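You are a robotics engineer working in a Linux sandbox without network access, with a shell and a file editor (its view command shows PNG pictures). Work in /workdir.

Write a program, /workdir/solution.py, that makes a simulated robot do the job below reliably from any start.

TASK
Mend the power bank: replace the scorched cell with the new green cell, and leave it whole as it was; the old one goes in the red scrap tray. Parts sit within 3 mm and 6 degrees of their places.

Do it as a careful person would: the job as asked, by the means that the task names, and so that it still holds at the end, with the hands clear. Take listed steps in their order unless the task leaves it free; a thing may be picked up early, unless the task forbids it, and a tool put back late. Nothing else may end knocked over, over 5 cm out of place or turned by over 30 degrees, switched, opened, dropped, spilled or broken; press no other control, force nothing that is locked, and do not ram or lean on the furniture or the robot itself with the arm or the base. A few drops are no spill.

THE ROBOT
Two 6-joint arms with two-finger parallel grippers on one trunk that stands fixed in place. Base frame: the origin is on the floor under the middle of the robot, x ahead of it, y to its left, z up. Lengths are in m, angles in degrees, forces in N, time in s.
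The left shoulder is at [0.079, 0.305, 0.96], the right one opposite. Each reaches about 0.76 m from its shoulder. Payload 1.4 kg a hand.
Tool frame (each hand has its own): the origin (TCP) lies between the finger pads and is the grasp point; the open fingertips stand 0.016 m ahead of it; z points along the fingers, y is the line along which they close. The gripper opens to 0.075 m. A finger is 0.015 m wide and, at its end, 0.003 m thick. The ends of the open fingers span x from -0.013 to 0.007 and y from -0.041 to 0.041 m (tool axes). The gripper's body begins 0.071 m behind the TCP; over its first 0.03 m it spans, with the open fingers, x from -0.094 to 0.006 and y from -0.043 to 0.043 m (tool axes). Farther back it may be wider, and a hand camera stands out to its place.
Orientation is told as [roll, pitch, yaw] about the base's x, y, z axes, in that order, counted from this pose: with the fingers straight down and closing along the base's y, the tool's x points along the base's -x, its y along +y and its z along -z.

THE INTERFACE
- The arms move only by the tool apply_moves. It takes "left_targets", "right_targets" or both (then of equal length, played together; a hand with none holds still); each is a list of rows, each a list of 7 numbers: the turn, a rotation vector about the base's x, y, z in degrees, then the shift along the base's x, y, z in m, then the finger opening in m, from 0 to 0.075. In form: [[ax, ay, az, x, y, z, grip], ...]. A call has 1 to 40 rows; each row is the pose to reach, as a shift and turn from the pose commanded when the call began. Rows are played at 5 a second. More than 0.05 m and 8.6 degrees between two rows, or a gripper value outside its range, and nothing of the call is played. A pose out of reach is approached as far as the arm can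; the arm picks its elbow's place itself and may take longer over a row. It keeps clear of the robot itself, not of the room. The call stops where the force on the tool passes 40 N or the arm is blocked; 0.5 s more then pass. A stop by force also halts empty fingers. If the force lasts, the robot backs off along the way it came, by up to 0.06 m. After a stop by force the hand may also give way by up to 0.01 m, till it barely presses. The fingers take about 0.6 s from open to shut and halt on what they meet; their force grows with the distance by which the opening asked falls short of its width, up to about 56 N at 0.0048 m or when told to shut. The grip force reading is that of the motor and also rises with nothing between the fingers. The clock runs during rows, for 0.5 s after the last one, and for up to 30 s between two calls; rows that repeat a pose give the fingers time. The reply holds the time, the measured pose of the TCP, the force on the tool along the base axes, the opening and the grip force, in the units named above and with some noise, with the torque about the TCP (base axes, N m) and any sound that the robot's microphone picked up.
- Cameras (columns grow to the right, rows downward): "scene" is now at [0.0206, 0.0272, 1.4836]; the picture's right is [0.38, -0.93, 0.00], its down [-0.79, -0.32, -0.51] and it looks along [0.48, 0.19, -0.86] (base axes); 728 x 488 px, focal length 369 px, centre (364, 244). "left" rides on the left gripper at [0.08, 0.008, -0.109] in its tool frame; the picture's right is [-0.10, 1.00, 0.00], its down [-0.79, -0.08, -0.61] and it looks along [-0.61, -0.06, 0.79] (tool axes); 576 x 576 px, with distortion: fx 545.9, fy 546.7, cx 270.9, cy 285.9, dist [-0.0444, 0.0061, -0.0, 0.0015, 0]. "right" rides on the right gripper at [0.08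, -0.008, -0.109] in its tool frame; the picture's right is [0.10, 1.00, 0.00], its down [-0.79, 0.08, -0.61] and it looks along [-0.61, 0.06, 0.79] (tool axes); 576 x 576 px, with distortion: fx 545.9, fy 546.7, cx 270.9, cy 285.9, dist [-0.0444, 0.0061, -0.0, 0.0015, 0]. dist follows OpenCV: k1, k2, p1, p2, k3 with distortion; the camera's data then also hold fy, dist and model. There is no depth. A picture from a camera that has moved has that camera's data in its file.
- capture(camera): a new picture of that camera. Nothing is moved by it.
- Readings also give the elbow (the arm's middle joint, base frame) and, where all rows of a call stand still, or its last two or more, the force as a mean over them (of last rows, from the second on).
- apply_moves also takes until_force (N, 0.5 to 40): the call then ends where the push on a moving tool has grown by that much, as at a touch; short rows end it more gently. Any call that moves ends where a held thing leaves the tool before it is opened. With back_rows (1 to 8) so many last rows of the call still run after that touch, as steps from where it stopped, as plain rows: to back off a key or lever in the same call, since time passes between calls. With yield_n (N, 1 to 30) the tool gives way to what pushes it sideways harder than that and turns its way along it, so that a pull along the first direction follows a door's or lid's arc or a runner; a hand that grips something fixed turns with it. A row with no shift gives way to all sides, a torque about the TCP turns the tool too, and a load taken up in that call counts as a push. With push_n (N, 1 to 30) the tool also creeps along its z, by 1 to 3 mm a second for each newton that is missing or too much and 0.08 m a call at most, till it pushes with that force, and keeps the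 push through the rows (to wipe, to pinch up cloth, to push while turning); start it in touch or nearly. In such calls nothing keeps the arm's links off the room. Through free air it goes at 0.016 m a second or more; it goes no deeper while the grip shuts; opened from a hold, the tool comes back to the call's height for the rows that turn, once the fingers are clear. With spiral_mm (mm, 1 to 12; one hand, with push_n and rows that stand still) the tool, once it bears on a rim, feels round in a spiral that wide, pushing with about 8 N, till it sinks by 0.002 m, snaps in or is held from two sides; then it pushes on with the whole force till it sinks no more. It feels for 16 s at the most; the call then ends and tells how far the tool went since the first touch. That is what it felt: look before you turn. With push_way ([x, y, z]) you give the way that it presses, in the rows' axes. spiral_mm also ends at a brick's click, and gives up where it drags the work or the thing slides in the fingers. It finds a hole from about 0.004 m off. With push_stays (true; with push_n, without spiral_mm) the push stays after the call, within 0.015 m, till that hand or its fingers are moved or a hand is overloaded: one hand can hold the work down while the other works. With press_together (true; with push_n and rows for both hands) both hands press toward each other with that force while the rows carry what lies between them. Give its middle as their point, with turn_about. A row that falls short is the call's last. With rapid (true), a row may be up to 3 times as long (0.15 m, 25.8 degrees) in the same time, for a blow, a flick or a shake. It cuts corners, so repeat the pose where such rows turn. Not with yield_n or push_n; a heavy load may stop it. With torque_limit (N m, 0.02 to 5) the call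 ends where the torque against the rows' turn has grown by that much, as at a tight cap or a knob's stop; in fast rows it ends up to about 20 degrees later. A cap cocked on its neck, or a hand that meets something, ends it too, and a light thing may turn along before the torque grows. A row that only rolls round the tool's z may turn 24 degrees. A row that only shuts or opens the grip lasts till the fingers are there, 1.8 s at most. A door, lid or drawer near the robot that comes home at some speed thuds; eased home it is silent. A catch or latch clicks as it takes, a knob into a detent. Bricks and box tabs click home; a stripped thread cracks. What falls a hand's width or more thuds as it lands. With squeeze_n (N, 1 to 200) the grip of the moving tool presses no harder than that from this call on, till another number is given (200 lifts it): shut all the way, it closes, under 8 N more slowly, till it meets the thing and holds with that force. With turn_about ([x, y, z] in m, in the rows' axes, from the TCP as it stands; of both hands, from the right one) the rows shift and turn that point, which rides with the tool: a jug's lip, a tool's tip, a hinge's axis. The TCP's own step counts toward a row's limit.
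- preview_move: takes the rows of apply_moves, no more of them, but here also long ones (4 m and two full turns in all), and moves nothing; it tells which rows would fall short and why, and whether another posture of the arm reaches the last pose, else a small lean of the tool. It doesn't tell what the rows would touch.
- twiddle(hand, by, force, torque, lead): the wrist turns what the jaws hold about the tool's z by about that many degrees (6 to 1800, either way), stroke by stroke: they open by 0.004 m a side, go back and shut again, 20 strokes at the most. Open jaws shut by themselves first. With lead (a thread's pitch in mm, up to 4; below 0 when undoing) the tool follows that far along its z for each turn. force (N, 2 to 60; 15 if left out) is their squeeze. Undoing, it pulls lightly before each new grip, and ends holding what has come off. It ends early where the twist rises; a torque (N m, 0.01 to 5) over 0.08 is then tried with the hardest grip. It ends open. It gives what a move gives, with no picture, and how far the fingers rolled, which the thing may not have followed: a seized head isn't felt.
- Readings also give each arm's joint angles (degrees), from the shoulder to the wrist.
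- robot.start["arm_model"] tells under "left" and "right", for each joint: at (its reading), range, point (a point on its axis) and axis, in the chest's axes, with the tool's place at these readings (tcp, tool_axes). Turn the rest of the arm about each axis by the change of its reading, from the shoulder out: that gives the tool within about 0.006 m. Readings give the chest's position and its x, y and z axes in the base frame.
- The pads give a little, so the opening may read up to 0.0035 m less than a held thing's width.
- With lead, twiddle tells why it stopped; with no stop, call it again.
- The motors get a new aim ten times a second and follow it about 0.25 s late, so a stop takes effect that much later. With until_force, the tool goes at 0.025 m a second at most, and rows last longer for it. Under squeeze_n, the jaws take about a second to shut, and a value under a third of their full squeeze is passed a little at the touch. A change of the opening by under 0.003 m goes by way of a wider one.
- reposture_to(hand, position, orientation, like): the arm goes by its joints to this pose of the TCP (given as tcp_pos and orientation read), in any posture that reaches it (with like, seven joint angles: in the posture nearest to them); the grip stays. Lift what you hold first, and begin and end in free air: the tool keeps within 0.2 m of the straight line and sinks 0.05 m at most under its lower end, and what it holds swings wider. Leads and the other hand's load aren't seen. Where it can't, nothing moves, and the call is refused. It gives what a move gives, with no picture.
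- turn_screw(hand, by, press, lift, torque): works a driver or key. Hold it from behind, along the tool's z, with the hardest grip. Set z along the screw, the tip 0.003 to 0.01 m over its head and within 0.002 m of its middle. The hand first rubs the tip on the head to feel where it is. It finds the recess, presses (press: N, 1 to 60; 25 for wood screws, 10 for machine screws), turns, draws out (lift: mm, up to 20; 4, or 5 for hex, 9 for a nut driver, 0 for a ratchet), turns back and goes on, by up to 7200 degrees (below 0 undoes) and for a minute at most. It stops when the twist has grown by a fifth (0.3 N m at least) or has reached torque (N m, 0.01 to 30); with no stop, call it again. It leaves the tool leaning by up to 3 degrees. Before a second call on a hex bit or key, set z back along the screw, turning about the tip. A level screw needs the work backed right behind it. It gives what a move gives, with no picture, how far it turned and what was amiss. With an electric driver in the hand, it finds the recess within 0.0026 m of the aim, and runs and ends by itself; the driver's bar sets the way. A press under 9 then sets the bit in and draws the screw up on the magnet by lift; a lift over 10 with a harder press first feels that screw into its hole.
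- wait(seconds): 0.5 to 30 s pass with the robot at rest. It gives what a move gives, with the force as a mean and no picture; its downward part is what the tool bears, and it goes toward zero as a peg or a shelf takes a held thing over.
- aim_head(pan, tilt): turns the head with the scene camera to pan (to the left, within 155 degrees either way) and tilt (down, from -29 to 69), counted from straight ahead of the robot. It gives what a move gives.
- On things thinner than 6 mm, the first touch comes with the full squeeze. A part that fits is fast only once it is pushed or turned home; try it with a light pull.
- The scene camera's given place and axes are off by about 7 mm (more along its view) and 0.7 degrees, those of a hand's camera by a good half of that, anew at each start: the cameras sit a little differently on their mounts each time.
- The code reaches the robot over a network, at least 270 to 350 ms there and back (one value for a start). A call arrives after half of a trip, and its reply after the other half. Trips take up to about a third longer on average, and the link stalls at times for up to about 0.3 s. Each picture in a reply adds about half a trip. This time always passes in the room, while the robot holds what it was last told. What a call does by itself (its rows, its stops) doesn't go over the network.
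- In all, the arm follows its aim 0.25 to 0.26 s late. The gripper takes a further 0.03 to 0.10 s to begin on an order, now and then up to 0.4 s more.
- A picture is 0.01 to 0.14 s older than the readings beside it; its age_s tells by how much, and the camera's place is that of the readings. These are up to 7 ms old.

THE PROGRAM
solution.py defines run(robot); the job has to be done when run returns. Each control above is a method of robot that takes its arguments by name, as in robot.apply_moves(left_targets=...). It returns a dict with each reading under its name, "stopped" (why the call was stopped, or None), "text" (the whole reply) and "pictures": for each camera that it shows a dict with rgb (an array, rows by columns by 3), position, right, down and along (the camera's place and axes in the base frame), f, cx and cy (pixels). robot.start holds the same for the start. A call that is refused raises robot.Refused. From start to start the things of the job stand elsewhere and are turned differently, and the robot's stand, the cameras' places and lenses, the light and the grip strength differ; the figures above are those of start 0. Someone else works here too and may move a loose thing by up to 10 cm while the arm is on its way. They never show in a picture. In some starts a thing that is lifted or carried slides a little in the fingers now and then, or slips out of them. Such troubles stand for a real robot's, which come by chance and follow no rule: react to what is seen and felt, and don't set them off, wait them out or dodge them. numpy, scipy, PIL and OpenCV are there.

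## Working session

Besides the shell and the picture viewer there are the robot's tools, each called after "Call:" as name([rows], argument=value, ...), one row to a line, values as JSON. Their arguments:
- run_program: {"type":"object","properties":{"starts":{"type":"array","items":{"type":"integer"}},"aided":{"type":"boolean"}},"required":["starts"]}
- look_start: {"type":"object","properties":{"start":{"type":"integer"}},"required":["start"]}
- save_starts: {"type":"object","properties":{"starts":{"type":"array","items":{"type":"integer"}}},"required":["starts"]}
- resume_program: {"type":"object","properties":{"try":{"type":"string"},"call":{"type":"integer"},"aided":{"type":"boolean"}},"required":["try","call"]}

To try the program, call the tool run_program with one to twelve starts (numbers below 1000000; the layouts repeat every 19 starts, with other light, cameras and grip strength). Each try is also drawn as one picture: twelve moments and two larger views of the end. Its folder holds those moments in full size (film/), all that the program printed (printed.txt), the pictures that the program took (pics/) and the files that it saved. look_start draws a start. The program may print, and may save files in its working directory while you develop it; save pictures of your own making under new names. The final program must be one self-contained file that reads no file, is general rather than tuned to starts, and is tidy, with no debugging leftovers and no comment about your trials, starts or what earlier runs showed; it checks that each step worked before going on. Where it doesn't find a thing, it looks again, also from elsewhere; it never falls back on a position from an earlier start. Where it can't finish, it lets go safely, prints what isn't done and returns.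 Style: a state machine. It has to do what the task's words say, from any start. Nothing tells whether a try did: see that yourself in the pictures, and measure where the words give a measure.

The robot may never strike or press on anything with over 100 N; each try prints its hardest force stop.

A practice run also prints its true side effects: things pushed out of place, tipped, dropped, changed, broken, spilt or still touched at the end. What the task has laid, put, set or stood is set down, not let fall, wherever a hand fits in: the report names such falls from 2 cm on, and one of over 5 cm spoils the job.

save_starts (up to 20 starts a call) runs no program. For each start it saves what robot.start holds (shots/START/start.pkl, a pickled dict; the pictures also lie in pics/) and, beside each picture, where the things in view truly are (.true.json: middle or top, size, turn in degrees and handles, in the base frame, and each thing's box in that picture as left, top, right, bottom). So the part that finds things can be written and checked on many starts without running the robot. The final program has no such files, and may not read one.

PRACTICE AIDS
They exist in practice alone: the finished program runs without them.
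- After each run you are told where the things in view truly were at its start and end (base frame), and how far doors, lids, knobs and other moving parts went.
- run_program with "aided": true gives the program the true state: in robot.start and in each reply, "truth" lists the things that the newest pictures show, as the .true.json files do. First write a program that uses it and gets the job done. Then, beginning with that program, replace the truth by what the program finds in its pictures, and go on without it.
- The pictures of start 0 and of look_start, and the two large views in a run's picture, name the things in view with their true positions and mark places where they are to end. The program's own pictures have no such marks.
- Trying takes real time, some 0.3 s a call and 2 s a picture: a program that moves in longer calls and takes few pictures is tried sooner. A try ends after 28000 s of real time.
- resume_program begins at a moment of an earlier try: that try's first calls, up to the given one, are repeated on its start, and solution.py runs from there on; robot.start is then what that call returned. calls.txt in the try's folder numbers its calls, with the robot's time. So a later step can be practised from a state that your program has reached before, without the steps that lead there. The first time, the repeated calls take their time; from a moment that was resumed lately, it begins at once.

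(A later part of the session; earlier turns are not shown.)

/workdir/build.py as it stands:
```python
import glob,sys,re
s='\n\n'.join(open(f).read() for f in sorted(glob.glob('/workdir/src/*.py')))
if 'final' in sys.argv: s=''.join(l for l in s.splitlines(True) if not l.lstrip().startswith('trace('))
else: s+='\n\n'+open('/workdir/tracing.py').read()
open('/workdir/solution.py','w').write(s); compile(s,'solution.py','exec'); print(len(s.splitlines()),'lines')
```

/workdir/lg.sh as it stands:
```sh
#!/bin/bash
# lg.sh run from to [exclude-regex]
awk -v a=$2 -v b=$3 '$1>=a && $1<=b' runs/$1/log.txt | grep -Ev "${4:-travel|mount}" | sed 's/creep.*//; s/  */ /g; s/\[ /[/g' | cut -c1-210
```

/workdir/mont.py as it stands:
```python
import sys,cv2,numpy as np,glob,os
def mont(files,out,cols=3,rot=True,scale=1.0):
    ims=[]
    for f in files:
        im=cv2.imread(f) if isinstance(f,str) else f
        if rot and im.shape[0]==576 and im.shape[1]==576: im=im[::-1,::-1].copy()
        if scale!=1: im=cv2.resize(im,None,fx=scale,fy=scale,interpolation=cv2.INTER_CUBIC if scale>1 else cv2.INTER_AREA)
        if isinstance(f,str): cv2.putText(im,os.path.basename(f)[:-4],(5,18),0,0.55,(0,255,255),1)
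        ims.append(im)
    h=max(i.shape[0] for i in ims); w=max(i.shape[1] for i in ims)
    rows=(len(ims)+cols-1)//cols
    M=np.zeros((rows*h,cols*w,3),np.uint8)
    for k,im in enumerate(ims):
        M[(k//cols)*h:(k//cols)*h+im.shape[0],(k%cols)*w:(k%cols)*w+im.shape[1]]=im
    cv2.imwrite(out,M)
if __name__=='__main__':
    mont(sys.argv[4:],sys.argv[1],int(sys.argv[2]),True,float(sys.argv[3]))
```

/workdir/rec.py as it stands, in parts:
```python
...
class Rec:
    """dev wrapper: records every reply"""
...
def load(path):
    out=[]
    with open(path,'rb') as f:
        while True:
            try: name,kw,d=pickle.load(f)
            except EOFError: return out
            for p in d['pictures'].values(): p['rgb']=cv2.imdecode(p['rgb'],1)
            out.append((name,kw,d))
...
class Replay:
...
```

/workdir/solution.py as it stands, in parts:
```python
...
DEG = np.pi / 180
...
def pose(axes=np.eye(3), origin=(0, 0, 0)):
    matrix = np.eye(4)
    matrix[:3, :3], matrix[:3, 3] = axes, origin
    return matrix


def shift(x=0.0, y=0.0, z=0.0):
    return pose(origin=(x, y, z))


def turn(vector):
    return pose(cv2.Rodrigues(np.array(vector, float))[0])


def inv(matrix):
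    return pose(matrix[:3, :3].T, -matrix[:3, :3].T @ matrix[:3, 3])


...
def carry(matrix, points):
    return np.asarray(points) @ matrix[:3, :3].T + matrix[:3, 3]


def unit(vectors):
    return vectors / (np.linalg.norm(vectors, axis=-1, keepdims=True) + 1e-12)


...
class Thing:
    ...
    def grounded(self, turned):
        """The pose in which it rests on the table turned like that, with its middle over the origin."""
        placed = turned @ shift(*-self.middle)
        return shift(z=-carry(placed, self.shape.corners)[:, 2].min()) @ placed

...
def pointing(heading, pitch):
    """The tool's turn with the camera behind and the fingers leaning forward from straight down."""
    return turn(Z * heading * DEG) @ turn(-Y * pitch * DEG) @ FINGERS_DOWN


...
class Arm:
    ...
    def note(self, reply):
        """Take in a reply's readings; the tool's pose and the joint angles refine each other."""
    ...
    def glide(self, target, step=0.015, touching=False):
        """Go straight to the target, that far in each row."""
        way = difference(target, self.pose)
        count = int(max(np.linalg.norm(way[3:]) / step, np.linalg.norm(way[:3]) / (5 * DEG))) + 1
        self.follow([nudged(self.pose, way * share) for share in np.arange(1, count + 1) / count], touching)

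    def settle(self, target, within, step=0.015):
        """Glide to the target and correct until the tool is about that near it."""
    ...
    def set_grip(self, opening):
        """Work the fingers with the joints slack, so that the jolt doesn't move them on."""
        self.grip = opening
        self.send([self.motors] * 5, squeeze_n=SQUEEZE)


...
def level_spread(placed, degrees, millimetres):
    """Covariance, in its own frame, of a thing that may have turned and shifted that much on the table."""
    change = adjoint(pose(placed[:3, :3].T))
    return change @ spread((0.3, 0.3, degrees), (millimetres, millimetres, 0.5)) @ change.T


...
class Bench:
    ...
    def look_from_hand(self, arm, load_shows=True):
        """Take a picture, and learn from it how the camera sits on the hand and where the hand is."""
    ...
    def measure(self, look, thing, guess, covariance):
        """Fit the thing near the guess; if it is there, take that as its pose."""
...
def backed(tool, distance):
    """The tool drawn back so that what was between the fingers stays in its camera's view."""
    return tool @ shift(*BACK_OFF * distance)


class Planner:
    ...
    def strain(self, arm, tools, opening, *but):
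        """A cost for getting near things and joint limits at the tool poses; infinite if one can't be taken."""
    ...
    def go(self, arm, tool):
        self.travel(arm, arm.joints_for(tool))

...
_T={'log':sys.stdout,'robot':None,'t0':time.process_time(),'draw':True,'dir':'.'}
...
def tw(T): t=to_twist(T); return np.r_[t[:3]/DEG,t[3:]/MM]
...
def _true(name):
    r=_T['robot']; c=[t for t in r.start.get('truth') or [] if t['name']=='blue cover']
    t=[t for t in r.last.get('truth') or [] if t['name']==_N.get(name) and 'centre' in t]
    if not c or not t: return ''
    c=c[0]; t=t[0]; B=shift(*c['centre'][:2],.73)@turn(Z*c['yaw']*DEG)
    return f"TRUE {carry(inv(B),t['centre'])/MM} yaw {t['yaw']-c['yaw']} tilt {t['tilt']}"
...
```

```bash
cd /workdir; grep -n "TROUBLE" runs/011_start54/log.txt; n=$(grep "== choose new" runs/011_start54/log.txt | head -1 | awk '{print $1}'); ./lg.sh 011_start54 $n $((n+62)) "travel|mount|vise" | cut -c1-190
```

```text
289: 132    TROUBLE the new cell is stuck on its guides
316: 145    TROUBLE something holds the left arm back
334: 153    TROUBLE something holds the left arm back
 101 measure scorched cell True 0.65 41 [-0.3 -1.04 -0.04 -0.32 0.53 -0.42] mid [49.79 -117.08 38.03] TRUE [49.5 -117.38 37. ] yaw 7.0 tilt 0
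 101 verify True [-0.36 -1.01 -0.23 0.86 -0.05 2.68]
 101 == next_step scorched cell in the scrap tray cpu 30
 101 == choose new cell in the power bank cpu 30
 101 plan new cell 6.17 left tool z [0.57 -0. -0.82] at [-9.71 0. 63.53] goal [0. 0. 0. 10.5 0. 20.6]
 101 == approach new cell in the power bank cpu 34
 102 mv l 14 t 221.1 [181.4 -70.2 102.2] F [-0.1, 0.9, -0.4] gap 40.0 0.0 
 103 measure new cell True 0.74 70 [0.03 -0.08 -0.12 4.03 0.51 -0.43] mid [240.2 -69.47 32.29] TRUE [240.42 -67.88 33. ] yaw 120.0 tilt 0
 104 mv l 7 t 224.1 [218.6 -68.6 71.9] F [-4.1, 1.5, 0.3] gap 40.0 0.1 
 105 measure new cell True 0.69 82 [-0.48 -0.09 -0.27 0.23 -0.75 -0.15] mid [240.38 -69.95 32.14] TRUE [240.42 -67.88 33. ] yaw 120.0 tilt 0
 106 mv l 3 t 226.2 [230.1 -69.3 63.4] F [-2.3, 2.1, 0.6] gap 40.0 0.1 
 106 == grasp new cell in the power bank cpu 35
 107 mv l 5 t 228.0 [229.9 -69. 62.5] F [0.8, -0.9, 0.7] gap 17.2 31.0 
 107 too high -0.49
 107 == lift new cell in the power bank cpu 35
 108 mv l 8 t 230.5 [226.4 -69.8 74.5] F [-3.2, 1.3, -1.4] gap 17.2 31.0 
 109 hold new cell 0.77 [-0.29 -0.23 0.25 -0.68 -0.03 -0.61] 0.77 [-0.26 -0.38 0.32 -0.52 -0.02 -0.8 ] mid [236.7 -69.93 44.82] TRUE [236.17 -69.3 44. ] yaw 120.0 tilt 1
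 109 == replan new cell in the power bank cpu 35
 111 measure scrap tray True 0.85 22 [-0.07 0.01 -0.4 1.07 1.24 -1.52] mid [51.03 -116.82 9.24] TRUE [47.38 -116.67 12. ] yaw -33.0 tilt 0
 111 measure cover True 0.83 25 [-0.03 -0.01 0.91 1.77 -3.66 -1.3 ] mid [-188.42 98.11 39.47] TRUE [-189.5 101.82 39. ] yaw 0.0 tilt 0
 111 measure charging board True 0.64 23 [0.02 -0.03 0.84 1.47 -5.96 -1.76] mid [-130.95 -106.69 6.56] TRUE [-133.64 -101.12 8. ] yaw 0.0 tilt 0
 111 measure contact bridge False 0.21 7 [-0. -0.02 0.42 1.16 -2.08 -0.98] mid [-190.78 -0.82 4.44] TRUE [-191.63 0.71 4. ] yaw 0.0 tilt 0
 111 measure contact bridge False 0.25 9 [-0. 0.01 -0.95 6.17 -1.17 0.32] mid [-200.92 19.43 4.87] TRUE [-191.63 0.71 4. ] yaw 0.0 tilt 0
 111 plan new cell 3.77 left tool z [0.56 -0.01 -0.83] at [-10.57 -0.04 62.15] goal [0. 0. 0. 10.5 0. 20.6]
 111 == line_up new cell in the power bank cpu 36
 112 mv l 26 t 241.5 [-2.5 -31.1 171.6] F [0.5, 0.2, 0.0] gap 17.2 30.8 
 113 hold new cell 0.73 [-0.49 0.07 0.32 -0.95 -0.19 -0.42] 0.83 [-0.65 3.67 -0.05 -4.98 -0.09 4.41] mid [11.98 -31.07 139.51] TRUE [7.78 -30.41 143. ] yaw 120.0 tilt 1
 114 mv l 5 t 244.1 [-8.2 -0.9 168.2] F [-0.8, -0.5, -0.4] gap 17.2 30.7 
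 115 mv l 2 t 245.4 [-6.8 0.6 169.2] F [-0.1, -0.4, -1.0] gap 17.2 31.0 
 116 hold new cell 0.79 [-0.16 0.26 -0.12 -0.32 -0.05 0.39] 0.82 [-0.39 0.7 -0.38 -0.81 -0.18 0.83] mid [10.45 0.7 138.19] TRUE [4.95 0.71 141. ] yaw 120.0 tilt 4
 116 == aim new cell in the power bank cpu 38
 117 mv l 16 t 250.2 [-6.2 0.7 115.1] F [1.7, -0.1, 0.3] gap 17.2 30.0 
 118 mv l 2 t 251.4 [-7.2 -1.3 112.3] F [-1.0, 0.3, -1.2] gap 17.2 31.4 
 119 mv l 2 t 252.6 [-7.2 -0.6 113.1] F [-1.3, -0.1, -0.7] gap 17.2 30.6 
 121 mv l 2 t 254.6 [-7.3 1. 112.2] F [-1.3, -1.0, 0.0] gap 17.2 30.6 
 122 mv l 2 t 255.9 [-7.3 0.9 111. ] F [-1.3, 0.1, -1.3] gap 17.2 30.3 
 123 mv l 2 t 257.2 [-6.8 0.1 111.1] F [-0.7, -0.3, 0.1] gap 17.2 30.9 
 123 lined [0.13 -0. -0.08 0.16 0.09 27. ]
 123 == insert new cell in the power bank cpu 38
 124 mv l 6 t 259.2 [-7. -0.1 106.8] F [-2.2, -0.6, 0.0] gap 17.2 30.8 
 124 insert 20.6 [-0.1 0.2 -0.07 -0.19 -0.33 22.66]
 125 mv l 6 t 261.2 [-5.2 0.7 104. ] F [-0.9, 0.4, 1.0] gap 17.2 30.6 
 125 insert 15.45 [-0.07 -0.19 -0.17 2.05 0.44 20. ]
 126 mv l 15 t 265.1 [-5.3 0.5 99. ] F [1.6, -0.3, -1.1] gap 17.2 30.9 
 126 rock 1.5 [-0.16 -0.21 0.09 1.93 0.23 15.02]
 127 mv l 5 t 267.0 [-5.5 0.1 96.4] F [0.4, -0.7, 0.4] gap 17.2 30.6 
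 127 insert 10.3 [0.11 -0.51 -0.03 2.07 0.11 12.47]
 128 mv l 6 t 269.0 [-4.9 0.6 90.7] F [0.5, -0.4, 1.2] gap 17.2 31.1 
 128 insert 5.15 [0.05 -0.51 -0.07 2.71 0.46 6.79]
 129 mv l 6 t 271.1 [-4.9 0.5 89.2] F [-0.5, -0.1, 1.7] gap 17.2 30.9 
 129 insert 0.0 [-0.09 -0.68 -0.12 2.87 0.24 5.39]
 130 mv l 15 t 275.0 [-4.7 0.1 89.4] F [2.1, -0.5, 0.1] gap 17.2 31.7 
 130 rock 1.5 [-0.15 -0.84 -0.1 3.27 -0.21 5.64]
 131 mv l 15 t 278.9 [-4.6 1.1 88.6] F [1.6, -0.1, 2.0] gap 17.2 31.4 
 131 rock 3.0 [0.02 -0.68 -0.04 3.12 1.01 4.78]
 132 mv l 15 t 282.8 [-4.5 0.9 87.9] F [0.9, -0.7, 0.1] gap 17.2 30.9 
 132 rock 4.5 [-0.11 -0.62 -0.17 3.23 0.64 4.07]
 132 TROUBLE the new cell is stuck on its guides
 132 == recover new cell in the power bank cpu 39
 132 == lift new cell in the power bank cpu 39
 133 mv l 33 t 290.4 [-6. -0.9 177.6] F [0.0, -0.1, -0.9] gap 17.2 30.8 
 134 hold new cell 0.4 [1.2 0.37 -0.66 0.17 -0.61 -0.32] 0.69 [-0.71 1.71 0.85 11.22 -0.12 -15. ] mid [-7.96 -0.81 151.04] TRUE [6.36 -0.71 149. ] yaw 119.0 tilt 4
 134 == replan new cell in the power bank cpu 39
 136 measure scrap tray True 0.87 22 [-0.06 -0. -0.28 -0.81 2.76 0.04] mid [50.25 -114.52 10.79] TRUE [47.38 -116.67 12. ] yaw -33.0 tilt 0
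 136 measure cover True 0.87 26 [-0. 0.03 0.21 1.48 -1.91 -0.14] mid [-188.69 99.84 40.63] TRUE [-189.5 101.82 39. ] yaw 0.0 tilt 0
 136 measure charging board True 0.78 29 [0.04 -0.01 0.35 1.13 -2.98 -0.18] mid [-131.25 -103.69 8.11] TRUE [-133.64 -101.12 8. ] yaw 0.0 tilt 0
 136 measure contact bridge True 0.67 23 [-0.01 -0.01 0.36 1.12 -0. 0.02] mid [-190.8 1.27 5.42] TRUE [-191.63 0.71 4. ] yaw 0.0 tilt 0
 136 plan new cell 4.19 left tool z [0.63 -0.03 -0.78] at [1.26 0.04 59.24] goal [0. 0. 0. 10.5 0. 20.6]
 136 == line_up new cell in the power bank cpu 40
 137 mv l 10 t 296.3 [10.4 -30.3 170.8] F [-0.2, -0.4, -0.3] gap 17.2 30.4 
 138 hold new cell 0.69 [-0.31 0.09 0.19 0.13 -0.25 -0.08] 0.66 [-0.35 0.1 -0.01 0.44 -0.15 -0.51] mid [8.77 -30.66 144.15] TRUE [24.04 -31.11 143. ] yaw 120.0 tilt 5
 139 mv l 5 t 298.9 [10.4 -1.7 162.4] F [-1.1, 0.4, -1.4] gap 17.2 30.9 
 140 mv l 2 t 300.1 [11.9 -0.1 163.9] F [0.1, -0.1, -1.9] gap 17.2 30.4 
 141 mv l 2 t 301.4 [11.7 1.4 166. ] F [1.4, 0.2, -1.1] gap 17.2 30.3 
 142 hold new cell 0.65 [0.06 -0.16 -0.07 -0.05 0.12 0.02] 0.65 [-0.03 -0.19 -0.08 -0.02 0.07 0.01] mid [10.63 1.45 139.41] TRUE [25.46 1.41 138. ] yaw 120.0 tilt 5
 142 == aim new cell in the power bank cpu 41
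 143 mv l 16 t 306.3 [26.2 10.3 143.7] F [-2.9, 1.3, 9.8] gap 17.2 30.3 
 144 mv l 11 t 309.3 [29.7 11.8 142.5] F [-3.7, 1.5, 11.9] gap 17.2 30.5 
 145 mv l 12 t 312.6 [34.4 11.6 141.1] F [-2.6, 0.3, 15.9] gap 17.2 30.9 
 145 TROUBLE something holds the left arm back
 145 == recover new cell in the power bank cpu 41
 145 == replan new cell in the power bank cpu 41
 147 measure scrap tray True 0.87 22 [-0.06 -0. -0.28 -0.84 2.78 0.03] mid [50.23 -114.49 10.79] TRUE [47.38 -116.67 12. ] yaw -33.0 tilt 0
 147 measure cover True 0.84 25 [-0.02 0.02 0.6 1.18 -1.43 -0.11] mid [-189. 100.33 40.67] TRUE [-189.5 101.82 39. ] yaw 0.0 tilt 0
 147 measure charging board True 0.79 29 [0.03 -0.01 0.38 0.78 -2.83 -0.18] mid [-131.59 -103.54 8.12] TRUE [-133.64 -101.12 8. ] yaw 0.0 tilt 0
 147 measure contact bridge True 0.7 24 [0.01 0. 0.06 1.24 -2.03 -0.18] mid [-190.69 -0.75 5.24] TRUE [-191.63 0.71 4. ] yaw 0.0 tilt 0
 147 plan new cell 4.15 left tool z [0.73 0.01 -0.68] at [1.22 -0.08 59.23] goal [0. 0. 0. 10.5 0. 20.6]
 147 == line_up new cell in the power bank cpu 41
 148 mv l 40 t 324.8 [-2.6 -35.7 167.7] F [4.3, 0.0, -0.9] gap 17.2 30.7 
 149 mv l 4 t 326.5 [-5.1 -39.3 145.5] F [1.2, -0.9, -0.3] gap 17.2 30.6 
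 150 hold new cell 0.59 [1.33 -2.11 -1.29 -2.3 -0.46 0.24] 0.81 [1.3 6.6 -2.22 -9.29 0.2 11.93] mid [2.88 -41.47 115.42] TRUE [1.41 -41.01 117. ] yaw 123.0 tilt 12
 151 mv l 7 t 329.5 [-11.7 -4.6 155.1] F [1.4, 0.9, -0.6] gap 17.2 30.7 
 152 mv l 3 t 330.9 [-7.1 -1.6 161.3] F [1.4, 0.1, -0.2] gap 17.2 30.8 
 153 mv l 2 t 332.1 [-5.9 -0.6 163.2] F [0.1, 0.6, -0.9] gap 17.2 30.8 
 153 TROUBLE something holds the left arm back
 153 == recover new cell in the power bank cpu 43
 153 == replan new cell in the power bank cpu 43
 155 measure scrap tray True 0.88 23 [-0.06 -0. -0.33 -0.94 2.85 0.04] mid [50.19 -114.38 10.8 ] TRUE [47.38 -116.67 12. ] yaw -33.0 tilt 0
 155 measure cover True 0.79 24 [-0. 0.04 0.04 1.07 -1.74 -0.15] mid [-189.09 100.01 40.62] TRUE [-189.5 101.82 39. ] yaw 0.0 tilt 0
 155 measure charging board True 0.78 29 [0.04 -0.01 0.31 0.89 -2.9 -0.18] mid [-131.49 -103.61 8.11] TRUE [-133.64 -101.12 8. ] yaw 0.0 tilt 0
 155 measure contact bridge True 0.64 22 [0.01 -0.01 0.24 1.12 -1.97 -0.17] mid [-190.82 -0.7 5.25] TRUE [-191.63 0.71 4. ] yaw 0.0 tilt 0
 155 plan new cell 4.03 left tool z [0.73 -0. -0.69] at [-13.8 0.03 60.55] goal [0. 0. 0. 10.5 0. 20.6]
 155 == line_up new cell in the power bank cpu 43
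 156 mv l 9 t 338.0 [-5.4 -30.6 173. ] F [-3.6, 0.2, -1.0] gap 17.2 31.0 
 157 hold new cell 0.77 [-0.12 0.39 -0.32 -0.34 0.08 0.27] 0.82 [-0.13 5.06 -0.75 -3.46 0.17 1.83] mid [8.54 -30.57 144.96] TRUE [5.66 -29.7 147. ] yaw 122.0 tilt 0
 158 mv l 5 t 340.5 [-3.6 -0.6 164.1] F [-1.7, -0.6, -0.3] gap 17.2 30.6 
 159 mv l 2 t 341.7 [-4.5 0.8 164.9] F [0.7, -0.1, -0.1] gap 17.2 30.9 
 160 mv l 2 t 343.0 [-4.6 0.3 166.2] F [0.3, 0.3, 0.3] gap 17.2 30.7 
 161 hold new cell 0.73 [-0.24 0.15 -0.22 -0.41 0.07 0.47] 0.79 [0.01 6.72 -0.69 -4.75 0.29 3.2 ] mid [10.03 0.39 138.37] TRUE [7.07 0. 140. ] yaw 122.0 tilt 1
 161 == aim new cell in the power bank cpu 45
 162 mv l 16 t 347.8 [-5. -1.6 110.6] F [-1.4, -0.1, -0.1] gap 17.2 30.9 
 163 mv l 2 t 349.0 [-2.7 0.3 111.7] F [4.1, 0.4, -0.6] gap 17.2 31.2 
```

```bash
cd /workdir && python - <<'EOF'
import cv2; from mont import mont
ims=[cv2.resize(cv2.imread(f'runs/011_start54/f{n:04d}.jpg')[150:700,280:640],None,fx=1.2,fy=1.2) for n in (109,113,134)]
mont(ims,'v/m.png',3)
EOF
```

```text
(no output)
```

View /workdir/v/m.png

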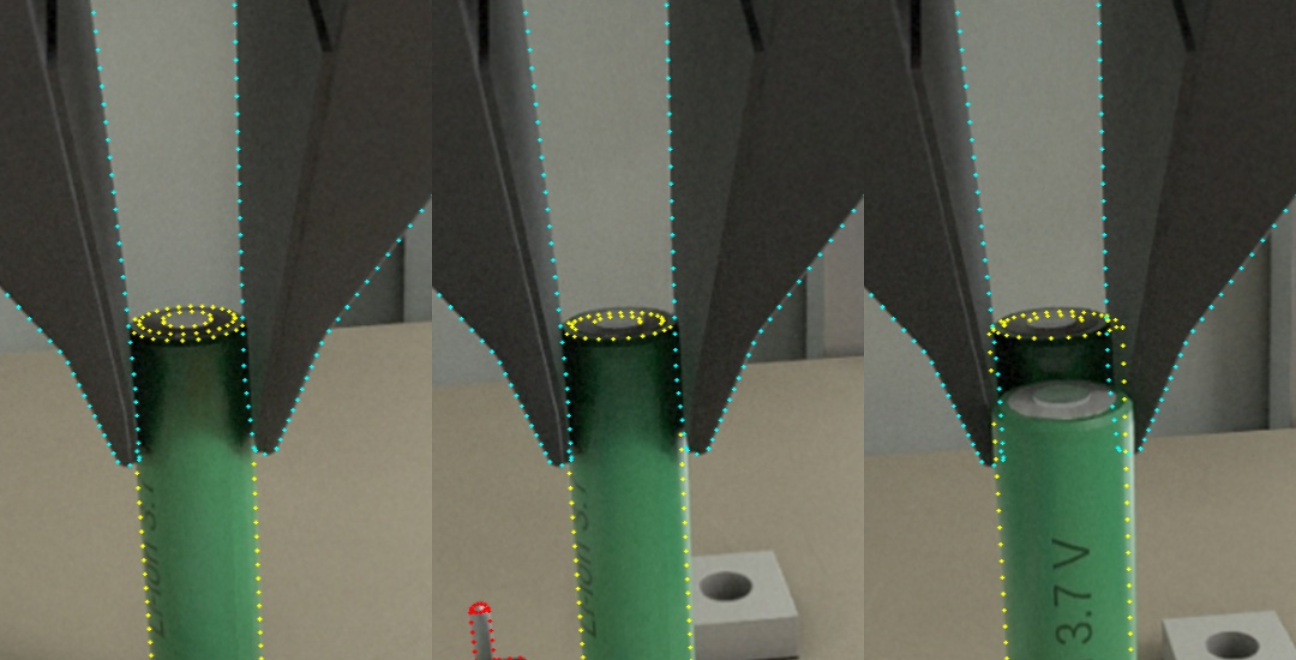

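```bash
cd /workdir && ./lg.sh 011_start56 0 22 "travel|mount" | cut -c1-170; echo; ./lg.sh 011_start49 14 30 "travel|mount|vise|measure" | cut -c1-170; echo; n=$(grep "TROUBLE" runs/011_start50/log.txt | head -1 | awk '{print $1}'); ./lg.sh 011_start50 $((n-4)) $((n+8)) "travel|mount|vise"| cut -c1-170;  n=$(grep "TROUBLE" runs/011_start48/log.txt | head -1 | awk '{print $1}'); ./lg.sh 011_start48 $((n-6)) $((n)) "travel|mount|vise"| cut -c1-170
```

```text
 0 == find_bank None None cpu 1
 0 bank 0.89 0.75
 0 == survey None None cpu 1
 1 mv l 16 t 5.1 [-284. -59.7 279.8] F [0.6, 0.0, 0.6] gap 75.1 0.1 
 2 mv r 14 t 8.8 [301.2 -528.2 280.9] F [-0.1, 0.1, 0.3] gap 75.1 0.2 
 4 head vise 0.83 62.17
 4 measure scrap tray True 0.93 19 [-0.03 -0.01 0.7 -0.61 -0.82 -0.13] mid [-200.28 -79.42 11.87] TRUE [-200.11 -79.9 12. ] yaw 0.0 tilt 0
 4 == next_step None None cpu 2
 4 == calibrate cover on the table cpu 2
 5 mv l 23 t 16.9 [-57.9 0.5 194. ] F [-0.5, 0.3, 0.6] gap 75.1 0.1 
 6 vise 0.76 228 corr [-2.13 2.3 -1.84 -6.13 1.23 5.07] 
 7 mv l 12 t 21.2 [-35.5 -20.4 168. ] F [0.8, 0.5, 0.3] gap 75.1 0.1 
 8 vise 0.82 279 corr [-0.01 0.46 0.08 -0.67 0.73 0.12] 
 9 mv l 17 t 26.4 [-36.5 20.6 168.3] F [-0.4, -0.5, 0.9] gap 75.1 0.1 
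 10 vise 0.76 254 corr [-0.16 -0.11 0.06 -0.02 0.73 0.35] 
 10 == next_step cover on the table cpu 4
 10 == search cover on the table cpu 4
 11 mv l 28 t 33.8 [-273.7 -59.8 281.4] F [1.4, -0.2, -0.9] gap 75.1 0.1 
 13 head vise 0.84 62.34
 14 mv l 28 t 42.9 [-45.7 79.1 105.4] F [-0.7, -0.4, 1.1] gap 75.1 0.1 
 15 vise 0.67 270 corr [-0.31 -0.01 -0.02 0.8 -0.33 0.15] 
 16 mv l 19 t 48.7 [59.5 32.5 112.9] F [-0.3, 0.2, 0.7] gap 75.1 0.1 
 17 vise 0.97 139 corr [0.25 0.19 -0.23 -0.2 0.52 0.41] 
 18 mv l 19 t 54.5 [-159.2 -50. 111.5] F [0.4, 0.1, 0.9] gap 75.1 0.1 
 19 vise 0.69 212 corr [0.2 -0.31 0.13 0.87 0.91 -0.54] 
 20 mv l 18 t 60.1 [-34. 116.5 104. ] F [0.1, -0.6, 0.0] gap 75.1 0.0 
 21 vise 0.5 30 corr [0.09 -0.04 0.06 0.23 0.56 0.18] 
 22 mv l 21 t 66.5 [98.4 -78.4 104.4] F [1.0, 0.1, 0.1] gap 75.1 0.0 

 15 mv l 3 t 37.5 [-5.5 -0.6 105.4] F [-0.9, 0.6, -0.6] gap 52.1 0.0 
 16 mv l 2 t 38.6 [-4.5 0.1 104.9] F [-0.8, -0.4, -0.1] gap 52.1 0.1 
 16 == grasp cover on the table cpu 6
 17 mv l 5 t 41.0 [-3.5 -0.4 105. ] F [0.7, 0.6, 0.1] gap 29.4 30.3 
 17 too high -0.02
 17 == lift cover on the table cpu 6
 18 mv l 32 t 48.3 [-3. -1.5 193.4] F [-0.2, -0.4, -0.1] gap 29.4 30.2 heard: pop
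 19 hold cover 0.82 [-0.13 0.05 0.11 -0.02 0.38 -0.08] 0.82 [-0.13 0.05 0.11 -0.02 0.38 -0.08] mid [0.3 -1.43 165.59] TRUE [0. -1.41 165. ] yaw 0.0 tilt 1
 19 == replan cover on the table cpu 7
 21 plan cover 1.8 left tool z [0.26 -0.01 -0.97] at [-3.49 -0.1 66.89] goal [0. 0. 0. -212. 12. 0.]
 21 == carry_over cover on the table cpu 8
 22 == recover cover on the table cpu 9
 23 mv l 2 t 60.9 [-211.5 18.9 121. ] F [1.2, 1.2, -1.1] gap 0.0 23.4 
 24 mv l 5 t 62.7 [-211.4 19. 121.1] F [0.2, 0.8, -0.3] gap 51.8 0.1 
 25 mv l 8 t 65.1 [-237.3 18. 163.8] F [0.2, 0.7, -2.2] gap 51.8 0.0 
 25 == next_step cover on the table cpu 9
 25 == search cover on the table cpu 9
 26 mv l 22 t 70.4 [-289. -3.3 281.6] F [-0.5, -1.1, -0.7] gap 51.8 0.0 
 29 mv l 16 t 77.1 [-187. 16.1 124.4] F [1.0, -0.2, -0.4] gap 75.0 0.0 

 67 mv l 13 t 137.5 [-4.7 -1.4 137.8] F [1.0, 0.5, 0.7] gap 21.1 31.9 
 68 hold contact bridge 0.92 [-0.26 -0.02 -0.01 -0.98 -0.05 -0.47] 0.92 [-0.44 -0.02 0. -0.98 -0.09 -0.48] mid [-0.85 -1.42 123.28] TRUE [-0.71 -0.71 123. ] yaw 0.0 tilt 
 68 == replan contact bridge on the table cpu 19
 70 measure scrap tray True 0.74 14 [-0.02 0.01 0.01 -0.18 -0.1 -0.04] mid [-200.43 -79.81 11.85] TRUE [-200.11 -79.9 12. ] yaw 0.0 tilt 0
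 70 measure cover True 0.85 26 [0.01 -0.01 -0.27 1.15 -0.55 -0.06] mid [2.64 -131.68 39.16] TRUE [2.12 -130.81 39. ] yaw 0.0 tilt 0
 70 measure charging board False 0.41 12 [0.03 0.02 -0.59 0.83 -3.9 -0.32] mid [-177.99 60.13 9.19] TRUE [-177.48 61.52 8. ] yaw 1.0 tilt 0
 70 measure charging board False 0.38 10 [0.01 -0. 2.56 0.68 -1.71 -0.09] mid [-141.03 57.32 8.49] TRUE [-177.48 61.52 8. ] yaw 1.0 tilt 0
 70 measure new cell True 0.69 5 [-0. -0.01 0. -0.45 0.4 0.02] mid [125.97 81.83 32.61] TRUE [125.87 82.02 33. ] yaw 153.0 tilt 0
 70 plan contact bridge 1.79 left tool z [0.08 -0. -1. ] at [-3.87 0.03 19. ] goal [0. 0. 0. 152. -164. 0.]
 70 == carry_over contact bridge on the table cpu 20
 71 mv l 27 t 149.4 [149.2 -165.7 41.6] F [0.5, 0.8, 0.0] gap 0.0 43.0 stopped in row 27 (left hand): the held thing left the tool; the commanded pose is now the measured
 71 TROUBLE the left arm was stopped in row 27 (left hand): the held thing left the tool; the commanded pose is now the measured one
 71 == recover contact bridge on the table cpu 21
 72 mv l 2 t 150.6 [149.6 -166.2 41.1] F [-3.1, 1.6, 0.9] gap 0.0 42.8 
 73 mv l 5 t 152.4 [149.8 -166.2 41.4] F [-0.3, 1.0, 0.0] gap 44.0 0.1 
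 74 mv l 8 t 155.0 [131.5 -165.1 87.2] F [1.3, -0.5, 0.0] gap 44.0 0.0 
 74 == next_step contact bridge on the table cpu 21
 74 == search contact bridge on the table cpu 21
 75 mv l 32 t 162.5 [-261.6 -57.3 281.3] F [0.3, 0.9, 0.4] gap 44.0 0.0 
 77 measure contact bridge True 0.71 28 [0.01 -0.01 3.63 -1.58 -0. -0.01] mid [154.19 -162.69 4.54] TRUE [154.15 -162.63 4. ] yaw -10.0 tilt 0
 78 mv l 30 t 172.2 [106.7 -188.1 87.3] F [0.0, -0.5, 0.1] gap 74.9 0.0 
 79 measure contact bridge True 0.91 197 [-0.17 -0.55 4.96 -3.51 -0.32 1.19] mid [154.74 -165.22 5.74] TRUE [154.15 -162.63 4. ] yaw -10.0 tilt 0
 79 == next_step contact bridge on the table cpu 23
 79 == choose contact bridge on the table cpu 23
 79 plan contact bridge 1.91 left tool z [0.09 -0.02 -1. ] at [-2.35 0. 19.45] goal [0. 0. 0. 152. -164. 0.]
 79 == approach contact bridge on the table cpu 24
 108 mv l 18 t 231.9 [8.8 94.5 109.4] F [1.2, 0.7, 1.3] gap 39.2 0.1 
 109 measure new cell True 0.77 73 [-0.14 -0.2 -1.07 -3.27 -0.2 -0.27] mid [54.7 92.24 32.27] TRUE [53.74 93.34 33. ] yaw 143.0 tilt 0
 110 mv l 7 t 234.9 [37.5 92.3 74.4] F [-1.0, 0.6, -0.8] gap 39.2 0.0 
 111 measure new cell True 0.75 85 [0.3 -0.44 -1.06 2.32 0.97 -0.85] mid [56.8 93. 31.42] TRUE [53.74 93.34 33. ] yaw 143.0 tilt 0
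 112 mv l 4 t 237.3 [49.3 94.3 61.9] F [-6.2, 0.0, 0.4] gap 39.2 0.0 
 113 mv l 2 t 238.5 [49.9 94.5 64. ] F [0.9, 0.4, -0.3] gap 39.2 0.1 
 114 mv l 2 t 239.7 [48.5 91.8 58.9] F [0.2, -0.2, 0.0] gap 39.2 0.1 
 114 TROUBLE something holds the left arm back
 114 == recover new cell in the power bank cpu 34
 114 == next_step new cell in the power bank cpu 34
 114 == choose new cell in the power bank cpu 34
 114 plan new cell 4.95 left tool z [0.43 -0.02 -0.9 ] at [-7.46 0. 64.02] goal [0. 0. 0. 10.5 0. 20.6]
 114 == approach new cell in the power bank cpu 37
```

```bash
cd /workdir && ls runs/011_start49/*.jpg | tr '\n' ' ' | sed 's/runs.011_start49.//g'; ./lg.sh 011_start49 26 60 "travel|mount|vise|mv|==" | cut -c1-170 | head -12; python - <<'EOF'
import cv2; from mont import mont
ims=[cv2.resize(cv2.imread(f),(620,620)) for f in ('runs/011_start49/f0030.jpg','runs/011_start56/f0015.jpg')]
mont(ims,'v/m.png',3)
EOF
```

```text
f0004.jpg f0006.jpg f0008.jpg f0010.jpg f0012.jpg f0014.jpg f0019.jpg f0021.jpg f0028.jpg f0030.jpg f0032.jpg f0034.jpg f0036.jpg f0039.jpg f0041.jpg f0043.jpg f0045.jpg f0047.jpg f0049.jpg f0051.jpg f0053.jpg f0056.jpg f0058.jpg f0060.jpg f0062.jpg f0064.jpg f0066.jpg f0068.jpg f0071.jpg f0073.jpg f0075.jpg f0077.jpg f0079.jpg f0082.jpg f0084.jpg f0086.jpg f0088.jpg f0090.jpg f0092.jpg f0094.jpg f0096.jpg  28 measure cover True 0.55 21 [0.01 0.04 3.31 -0.07 -2.81 -0.13] mid [-140.97 41.74 39.02] TRUE [-138.59 65.05 15. ] yaw -11.0 tilt 90
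 30 measure cover False 0.32 67 [0.59 -0.18 3.51 -1.01 1.08 -1.54] mid [-153.32 44.02 37.61] TRUE [-138.59 65.05 15. ] yaw -11.0 tilt 90
 30 measure cover False 0.18 9 [0.01 4.95 -0.21 -4.28 -1.56 -8.09] mid [153.83 278.8 13.28] TRUE [-138.59 65.05 15. ] yaw -11.0 tilt 90
 32 measure cover False 0.42 38 [0.06 -0.01 3.83 3.53 -0.07 -0.38] mid [-146.97 39.42 38.77] TRUE [-138.59 65.05 15. ] yaw -11.0 tilt 90
 34 measure cover False 0.39 22 [-0.29 -2.25 0.71 -0.88 3.4 -3.87] mid [-137.8 35.71 11.27] TRUE [-138.59 65.05 15. ] yaw -11.0 tilt 90
 34 measure cover False 0.3 4 [0. 0.04 5.48 -0.37 -2.82 -0.58] mid [308.38 323.13 38.57] TRUE [-138.59 65.05 15. ] yaw -11.0 tilt 90
 34 measure cover False 0.23 6 [0. 0.1 -4.7 -0.85 -0.84 -1.15] mid [98.28 288.36 38. ] TRUE [-138.59 65.05 15. ] yaw -11.0 tilt 90
 36 measure cover True 0.52 38 [0.28 -3.67 0.07 -9.54 -0.17 6.79] mid [-134.04 64.2 15.21] TRUE [-138.59 65.05 15. ] yaw -11.0 tilt 90
 36 plan cover NONE
 36 TROUBLE neither hand can put the cover on the table
 39 measure cover True 0.56 22 [0.01 0.05 3.2 0.02 -2.89 -0.15] mid [-141. 41.8 39. ] TRUE [-138.59 65.05 15. ] yaw -11.0 tilt 90
 41 measure cover False 0.32 69 [0.69 -0.2 3.54 -1.07 0.95 -1.55] mid [-153.85 44.07 37.6 ] TRUE [-138.59 65.05 15. ] yaw -11.0 tilt 90
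```

View /workdir/v/m.png

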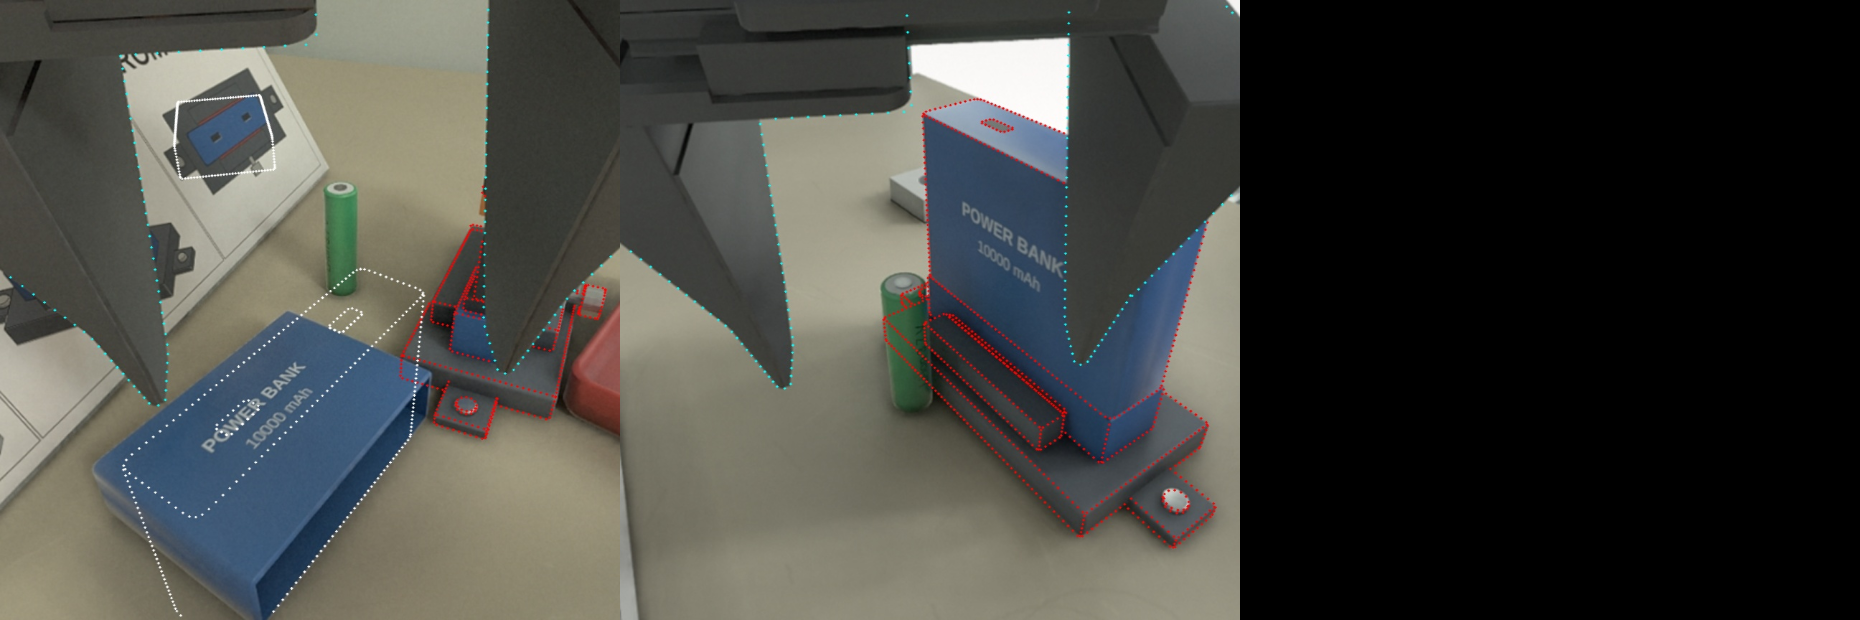

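```bash
cd /workdir && export OMP_NUM_THREADS=1 OPENBLAS_NUM_THREADS=1 && cat > snap.py <<'EOF'
# snap.py RUN CALL: replay a run with its own solution up to a call and store the program's state
import sys,pickle,io,contextlib,types
from rec import *
TH=('vise','rack','plate','tray','cover','board','bridge','old','new')
def take(p,n):
    m=types.ModuleType('sol'); sys.modules['sol']=m; G=m.__dict__
    exec(compile(open(p+'/solution.py').read(),'sol','exec'),G); r=Replay(p+'/rec.pkl'); r.log=r.log[:n+1]; G['trace']=lambda *a:None
    j=G['Job'](r)
    try:
        with contextlib.redirect_stdout(io.StringIO()): j.run()
    except End as e: print(e)
    b=j.bench
    return dict(start=r.start,bare=b.bare,heights=b.heights,table=getattr(b,'table',None),steps=len(j.steps),arm=j.arm.side,cells=[c.seat for c in b.cells],
      things={k:{a:getattr(getattr(b,k),a) for a in('pose','last_pose','seat','seated') if hasattr(getattr(b,k),a)} for k in TH},
      arms=[{**{k:v for k,v in vars(a).items() if k not in('robot','load','sights')},'sights':[tuple(s) for s in a.sights]} for a in b.arms])
def restore(G,robot,f):
    S=pickle.load(open(f,'rb')); robot.start=S['start']; j=G['Job'](robot); b=j.bench; b.bare,b.heights=S['bare'],S['heights']
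    if S['table'] is not None: b.table=S['table']
    for k,d in S['things'].items(): vars(getattr(b,k)).update(d)
    b.cells=[c for c in b.cells if any(np.allclose(c.seat,s) for s in S['cells'])]
    for a,d in zip(b.arms,S['arms']):
        vars(a).update(d); a.sights=[G['Sight'](*s) for s in a.sights]
        if a.side==S['arm']: j.arm=a
    j.steps=j.steps[-S['steps']:]; j.part,j.place=j.steps[0]
    return j
if __name__=='__main__': pickle.dump(take('runs/'+sys.argv[1],int(sys.argv[2])),open(f'runs/{sys.argv[1]}/snap{sys.argv[2]}.pkl','wb'))
EOF
python snap.py 011_start49 30
cat > exp.sh <<'EOF'
#!/bin/bash
# exp.sh FILE: build the dev solution with an experiment's run() appended
cd /workdir && python build.py && cat $1 >> solution.py
EOF
chmod +x exp.sh; cat > e1.py <<'EOF'

def run(robot):
    import snap
    robot=Rec(robot); _T['robot']=robot; _T['log']=open('log.txt','w')
    j=snap.restore(globals(),robot,'/workdir/runs/011_start49/snap30.pkl'); b=j.bench; a=j.arm; c=b.cover
    c.pose=shift(-.1386,.065)@c.grounded(turn(Z*-11*DEG)@turn(X*-90*DEG))
    print(b.measure(b.look_from_hand(a),c,c.pose,level_spread(c.pose,2,2)),tw(c.pose))
    best=[]
    for sx in(-1,1):
      for z in (0,.0782):
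        corner=carry(c.pose,(sx*.0577,0,z)); inward=c.pose[:3,:3]@unit(np.array([-sx,0,1 if z==0 else -1.])); h=np.degrees(np.arctan2(inward[1],inward[0]))
        for hh,p in((h,35),(h+180,0)):
            tip=corner+inward*.012; tip[2]=.003+.007*abs(np.sin((p+4)*DEG))
            T=shift(*tip)@pointing(hh,p)@shift(.001,0,-.0155)
            s=j.planner.strain(a,[T,backed(T,.05)],.07,c); print(sx,z,round(hh),p,s); best.append((s,p,T))
    for pp in (0,35):
        s,p,T=min([x for x in best if x[1]==pp],key=lambda x:x[0])
        if s>99: continue
        hold=inv(T)@c.pose if pp==0 else inv(T)@P0
        if pp==0: P0=c.pose
        T=c.pose@inv(hold)
        try:
            a.grip=.07; j.planner.go(a,backed(T,.06)); b.measure(b.look_from_hand(a),c,c.pose,level_spread(c.pose,3,4)); T=c.pose@inv(hold)
            a.settle(T,.001,.008); b.look_from_hand(a); a.set_grip(0); print('gap',a.gap); b.look_from_hand(a)
            robot.wait(seconds=5); a.glide(shift(z=.02)@a.pose,.004); print('gap',a.gap); b.look_from_hand(a); print(_true('cover'))
            a.note(robot.wait(seconds=10)); print('gap',a.gap); b.look_from_hand(a); print(_true('cover'))
            a.glide(T,.004)
        except Trouble as e: print(e)
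        a.set_grip(.07); a.glide(backed(a.pose,.08)); print(b.measure(b.look_from_hand(a),c,c.pose,level_spread(c.pose,8,15)))
EOF
./exp.sh e1.py
```

```text
replay ends at 31: asked apply_moves
1518 lines
```

Call:
resume_program(try="011_start49", call=30, aided=true)

```text
start 49: the program crashed; ended at 79 s after 1 calls; force stops 0; side effects: none; picture: runs/012_start49/film.png
truly, at the start (base frame, m): new green cell middle [0.489, 0.32, 0.763], turned -81.0 degrees; blue cover middle [0.431, 0.247, 0.807], turned -45.0 degrees; red scrap tray top [0.353, 0.195, 0.734], turned -60.0 degrees; red scrap tray middle [0.353, 0.195, 0.742], turned -60.0 degrees; power bank leaflet middle [0.556, 0.483, 0.863], turned -43.0 degrees; white cell holder middle [0.509, 0.071, 0.739], turned -45.0 degrees; small monitor middle [0.219, 0.693, 0.775], turned -45.0 degrees; silver lens adapter middle [0.064, 0.594, 0.742], turned -45.0 degrees; wooden monitor holder middle [0.219, 0.693, 0.739], turned -45.0 degrees; red column knob middle [0.124, 0.654, 0.739], turned -45.0 degrees
truly, at the end (base frame, m): green cell middle [0.409, 0.27, 0.783], turned -45.0 degrees; green cell middle [0.424, 0.255, 0.783], turned -45.0 degrees; new green cell middle [0.489, 0.32, 0.763], turned -81.0 degrees; green cell middle [0.454, 0.225, 0.783], turned -45.0 degrees; orange contact bridge middle [0.431, 0.247, 0.82], turned -45.0 degrees; charging board middle [0.431, 0.247, 0.834], turned -45.0 degrees; blue cover middle [0.379, 0.391, 0.745], turned -56.0 degrees; scorched cell middle [0.439, 0.24, 0.783], turned -45.0 degrees; red scrap tray top [0.353, 0.195, 0.734], turned -60.0 degrees; red scrap tray middle [0.353, 0.195, 0.742], turned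 -60.0 degrees; power bank leaflet middle [0.556, 0.483, 0.863], turned -43.0 degrees; silver lens adapter middle [0.064, 0.594, 0.742], turned -45.0 degrees; white cell holder middle [0.509, 0.071, 0.739], turned -45.0 degrees; zoom lens middle [0.007, 0.651, 0.776], turned -45.0 degrees; blue camera middle [0.067, 0.711, 0.75], turned -45.0 degrees
True [ -90.18    8.82   -9.48 -145.6    27.19   14.9 ]
-1 0 33 35 0.6789955267966519
-1 0 213 0 inf
-1 0.0782 -57 35 inf
-1 0.0782 123 0 inf
1 0 123 35 inf
1 0 303 0 inf
1 0.0782 -147 35 inf
1 0.0782 33 0 inf
Traceback (most recent call last):
  File "solution.py", line 1537, in run
    hold=inv(T)@c.pose if pp==0 else inv(T)@P0
                                            ^^
UnboundLocalError: cannot access local variable 'P0' where it is not associated with a value
```

```bash
cd /workdir && sed -i 's/        hold=inv(T)@c.pose if pp==0 else inv(T)@P0/        hold=inv(T)@c.pose/' e1.py && ./exp.sh e1.py
```

```text
1518 lines
```

Call:
resume_program(try="011_start49", call=30, aided=true)

```text
start 49: the program ran to its end; ended at 122 s after 19 calls; force stops 0; side effects: none; picture: runs/013_start49/film.png
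truly, at the start (base frame, m): new green cell middle [0.489, 0.32, 0.763], turned -81.0 degrees; blue cover middle [0.431, 0.247, 0.807], turned -45.0 degrees; red scrap tray top [0.353, 0.195, 0.734], turned -60.0 degrees; red scrap tray middle [0.353, 0.195, 0.742], turned -60.0 degrees; power bank leaflet middle [0.556, 0.483, 0.863], turned -43.0 degrees; white cell holder middle [0.509, 0.071, 0.739], turned -45.0 degrees; small monitor middle [0.219, 0.693, 0.775], turned -45.0 degrees; silver lens adapter middle [0.064, 0.594, 0.742], turned -45.0 degrees; wooden monitor holder middle [0.219, 0.693, 0.739], turned -45.0 degrees; red column knob middle [0.124, 0.654, 0.739], turned -45.0 degrees
truly, at the end (base frame, m): green cell middle [0.409, 0.27, 0.783], turned -45.0 degrees; green cell middle [0.424, 0.255, 0.783], turned -45.0 degrees; new green cell middle [0.489, 0.32, 0.763], turned -81.0 degrees; green cell middle [0.454, 0.225, 0.783], turned -45.0 degrees; orange contact bridge middle [0.431, 0.247, 0.82], turned -45.0 degrees; charging board middle [0.431, 0.247, 0.834], turned -45.0 degrees; blue cover middle [0.397, 0.384, 0.745], turned -59.0 degrees; scorched cell middle [0.439, 0.24, 0.783], turned -45.0 degrees; red scrap tray top [0.353, 0.195, 0.734], turned -60.0 degrees; red scrap tray middle [0.353, 0.195, 0.742], turned -60.0 degrees; silver lens adapter middle [0.064, 0.594, 0.742], turned -45.0 degrees; power bank leaflet middle [0.556, 0.483, 0.863], turned -43.0 degrees; zoom lens middle [0.007, 0.651, 0.776], turned -45.0 degrees; blue camera middle [0.067, 0.711, 0.75], turned -45.0 degrees; white cell holder middle [0.509, 0.071, 0.739], turned -45.0 degrees; focus arm middle [-0.038, 0.753, 0.744], turned -45.0 degrees
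True [ -90.16    8.82   -9.5  -145.58   27.22   14.9 ]
-1 0 33 35 0.6602425542532717
-1 0 213 0 inf
-1 0.0782 -57 35 inf
-1 0.0782 123 0 inf
1 0 123 35 inf
1 0 303 0 inf
1 0.0782 -147 35 inf
1 0.0782 33 0 inf
gap 0.0207
gap 0.0
TRUE [-120.92   72.83   15.  ] yaw -13.0 tilt 90
gap 0.0
TRUE [-120.92   72.83   15.  ] yaw -13.0 tilt 90
True
```

```bash
cd /workdir && ./lg.sh 013_start49 0 14 "travel|mount|vise" | cut -c1-150; ls runs/013_start49/*.jpg; python mont.py v/m.png 3 0.7 $(ls runs/013_start49/*.jpg | sed -n 3,5p)
```

```text
 1 measure cover True 0.81 126 [-0.45 0.65 -0.48 0.36 -0.05 0.74] mid [-137.67 65.56 14.59] TRUE [-138.59 65.05 15. ] yaw -11.0 tilt 90
 2 mv l 20 t 84.8 [-238.9 15.3 57.7] F [-0.3, -0.6, 0.7] gap 70.0 0.1 
 3 measure cover True 0.53 59 [0.48 -0.98 0.49 0.69 -0.4 1.14] mid [-137.43 66.68 15.32] TRUE [-138.59 65.05 15. ] yaw -11.0 tilt 90
 4 mv l 9 t 88.4 [-199.6 39. 19.1] F [-1.1, 0.2, 0.5] gap 70.0 0.1 
 5 mv l 2 t 89.6 [-198.8 42.3 21.1] F [1.0, 1.5, 0.1] gap 70.0 0.0 
 6 mv l 2 t 90.8 [-198.9 40.9 21.2] F [1.1, 0.2, -1.0] gap 70.0 0.1 
 7 mv l 2 t 92.0 [-199.5 40.5 20.9] F [1.3, 0.0, -0.9] gap 70.0 0.0 
 9 mv l 5 t 94.5 [-201.1 38.9 19.8] F [-0.4, 1.9, 1.1] gap 20.7 0.1 
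 12 mv l 7 t 103.2 [-201.7 36.3 38.7] F [-0.2, 0.2, -1.0] gap 0.0 0.1 
runs/013_start49/f0001.jpg
runs/013_start49/f0003.jpg
runs/013_start49/f0008.jpg
runs/013_start49/f0010.jpg
runs/013_start49/f0013.jpg
runs/013_start49/f0015.jpg
runs/013_start49/f0019.jpg
```

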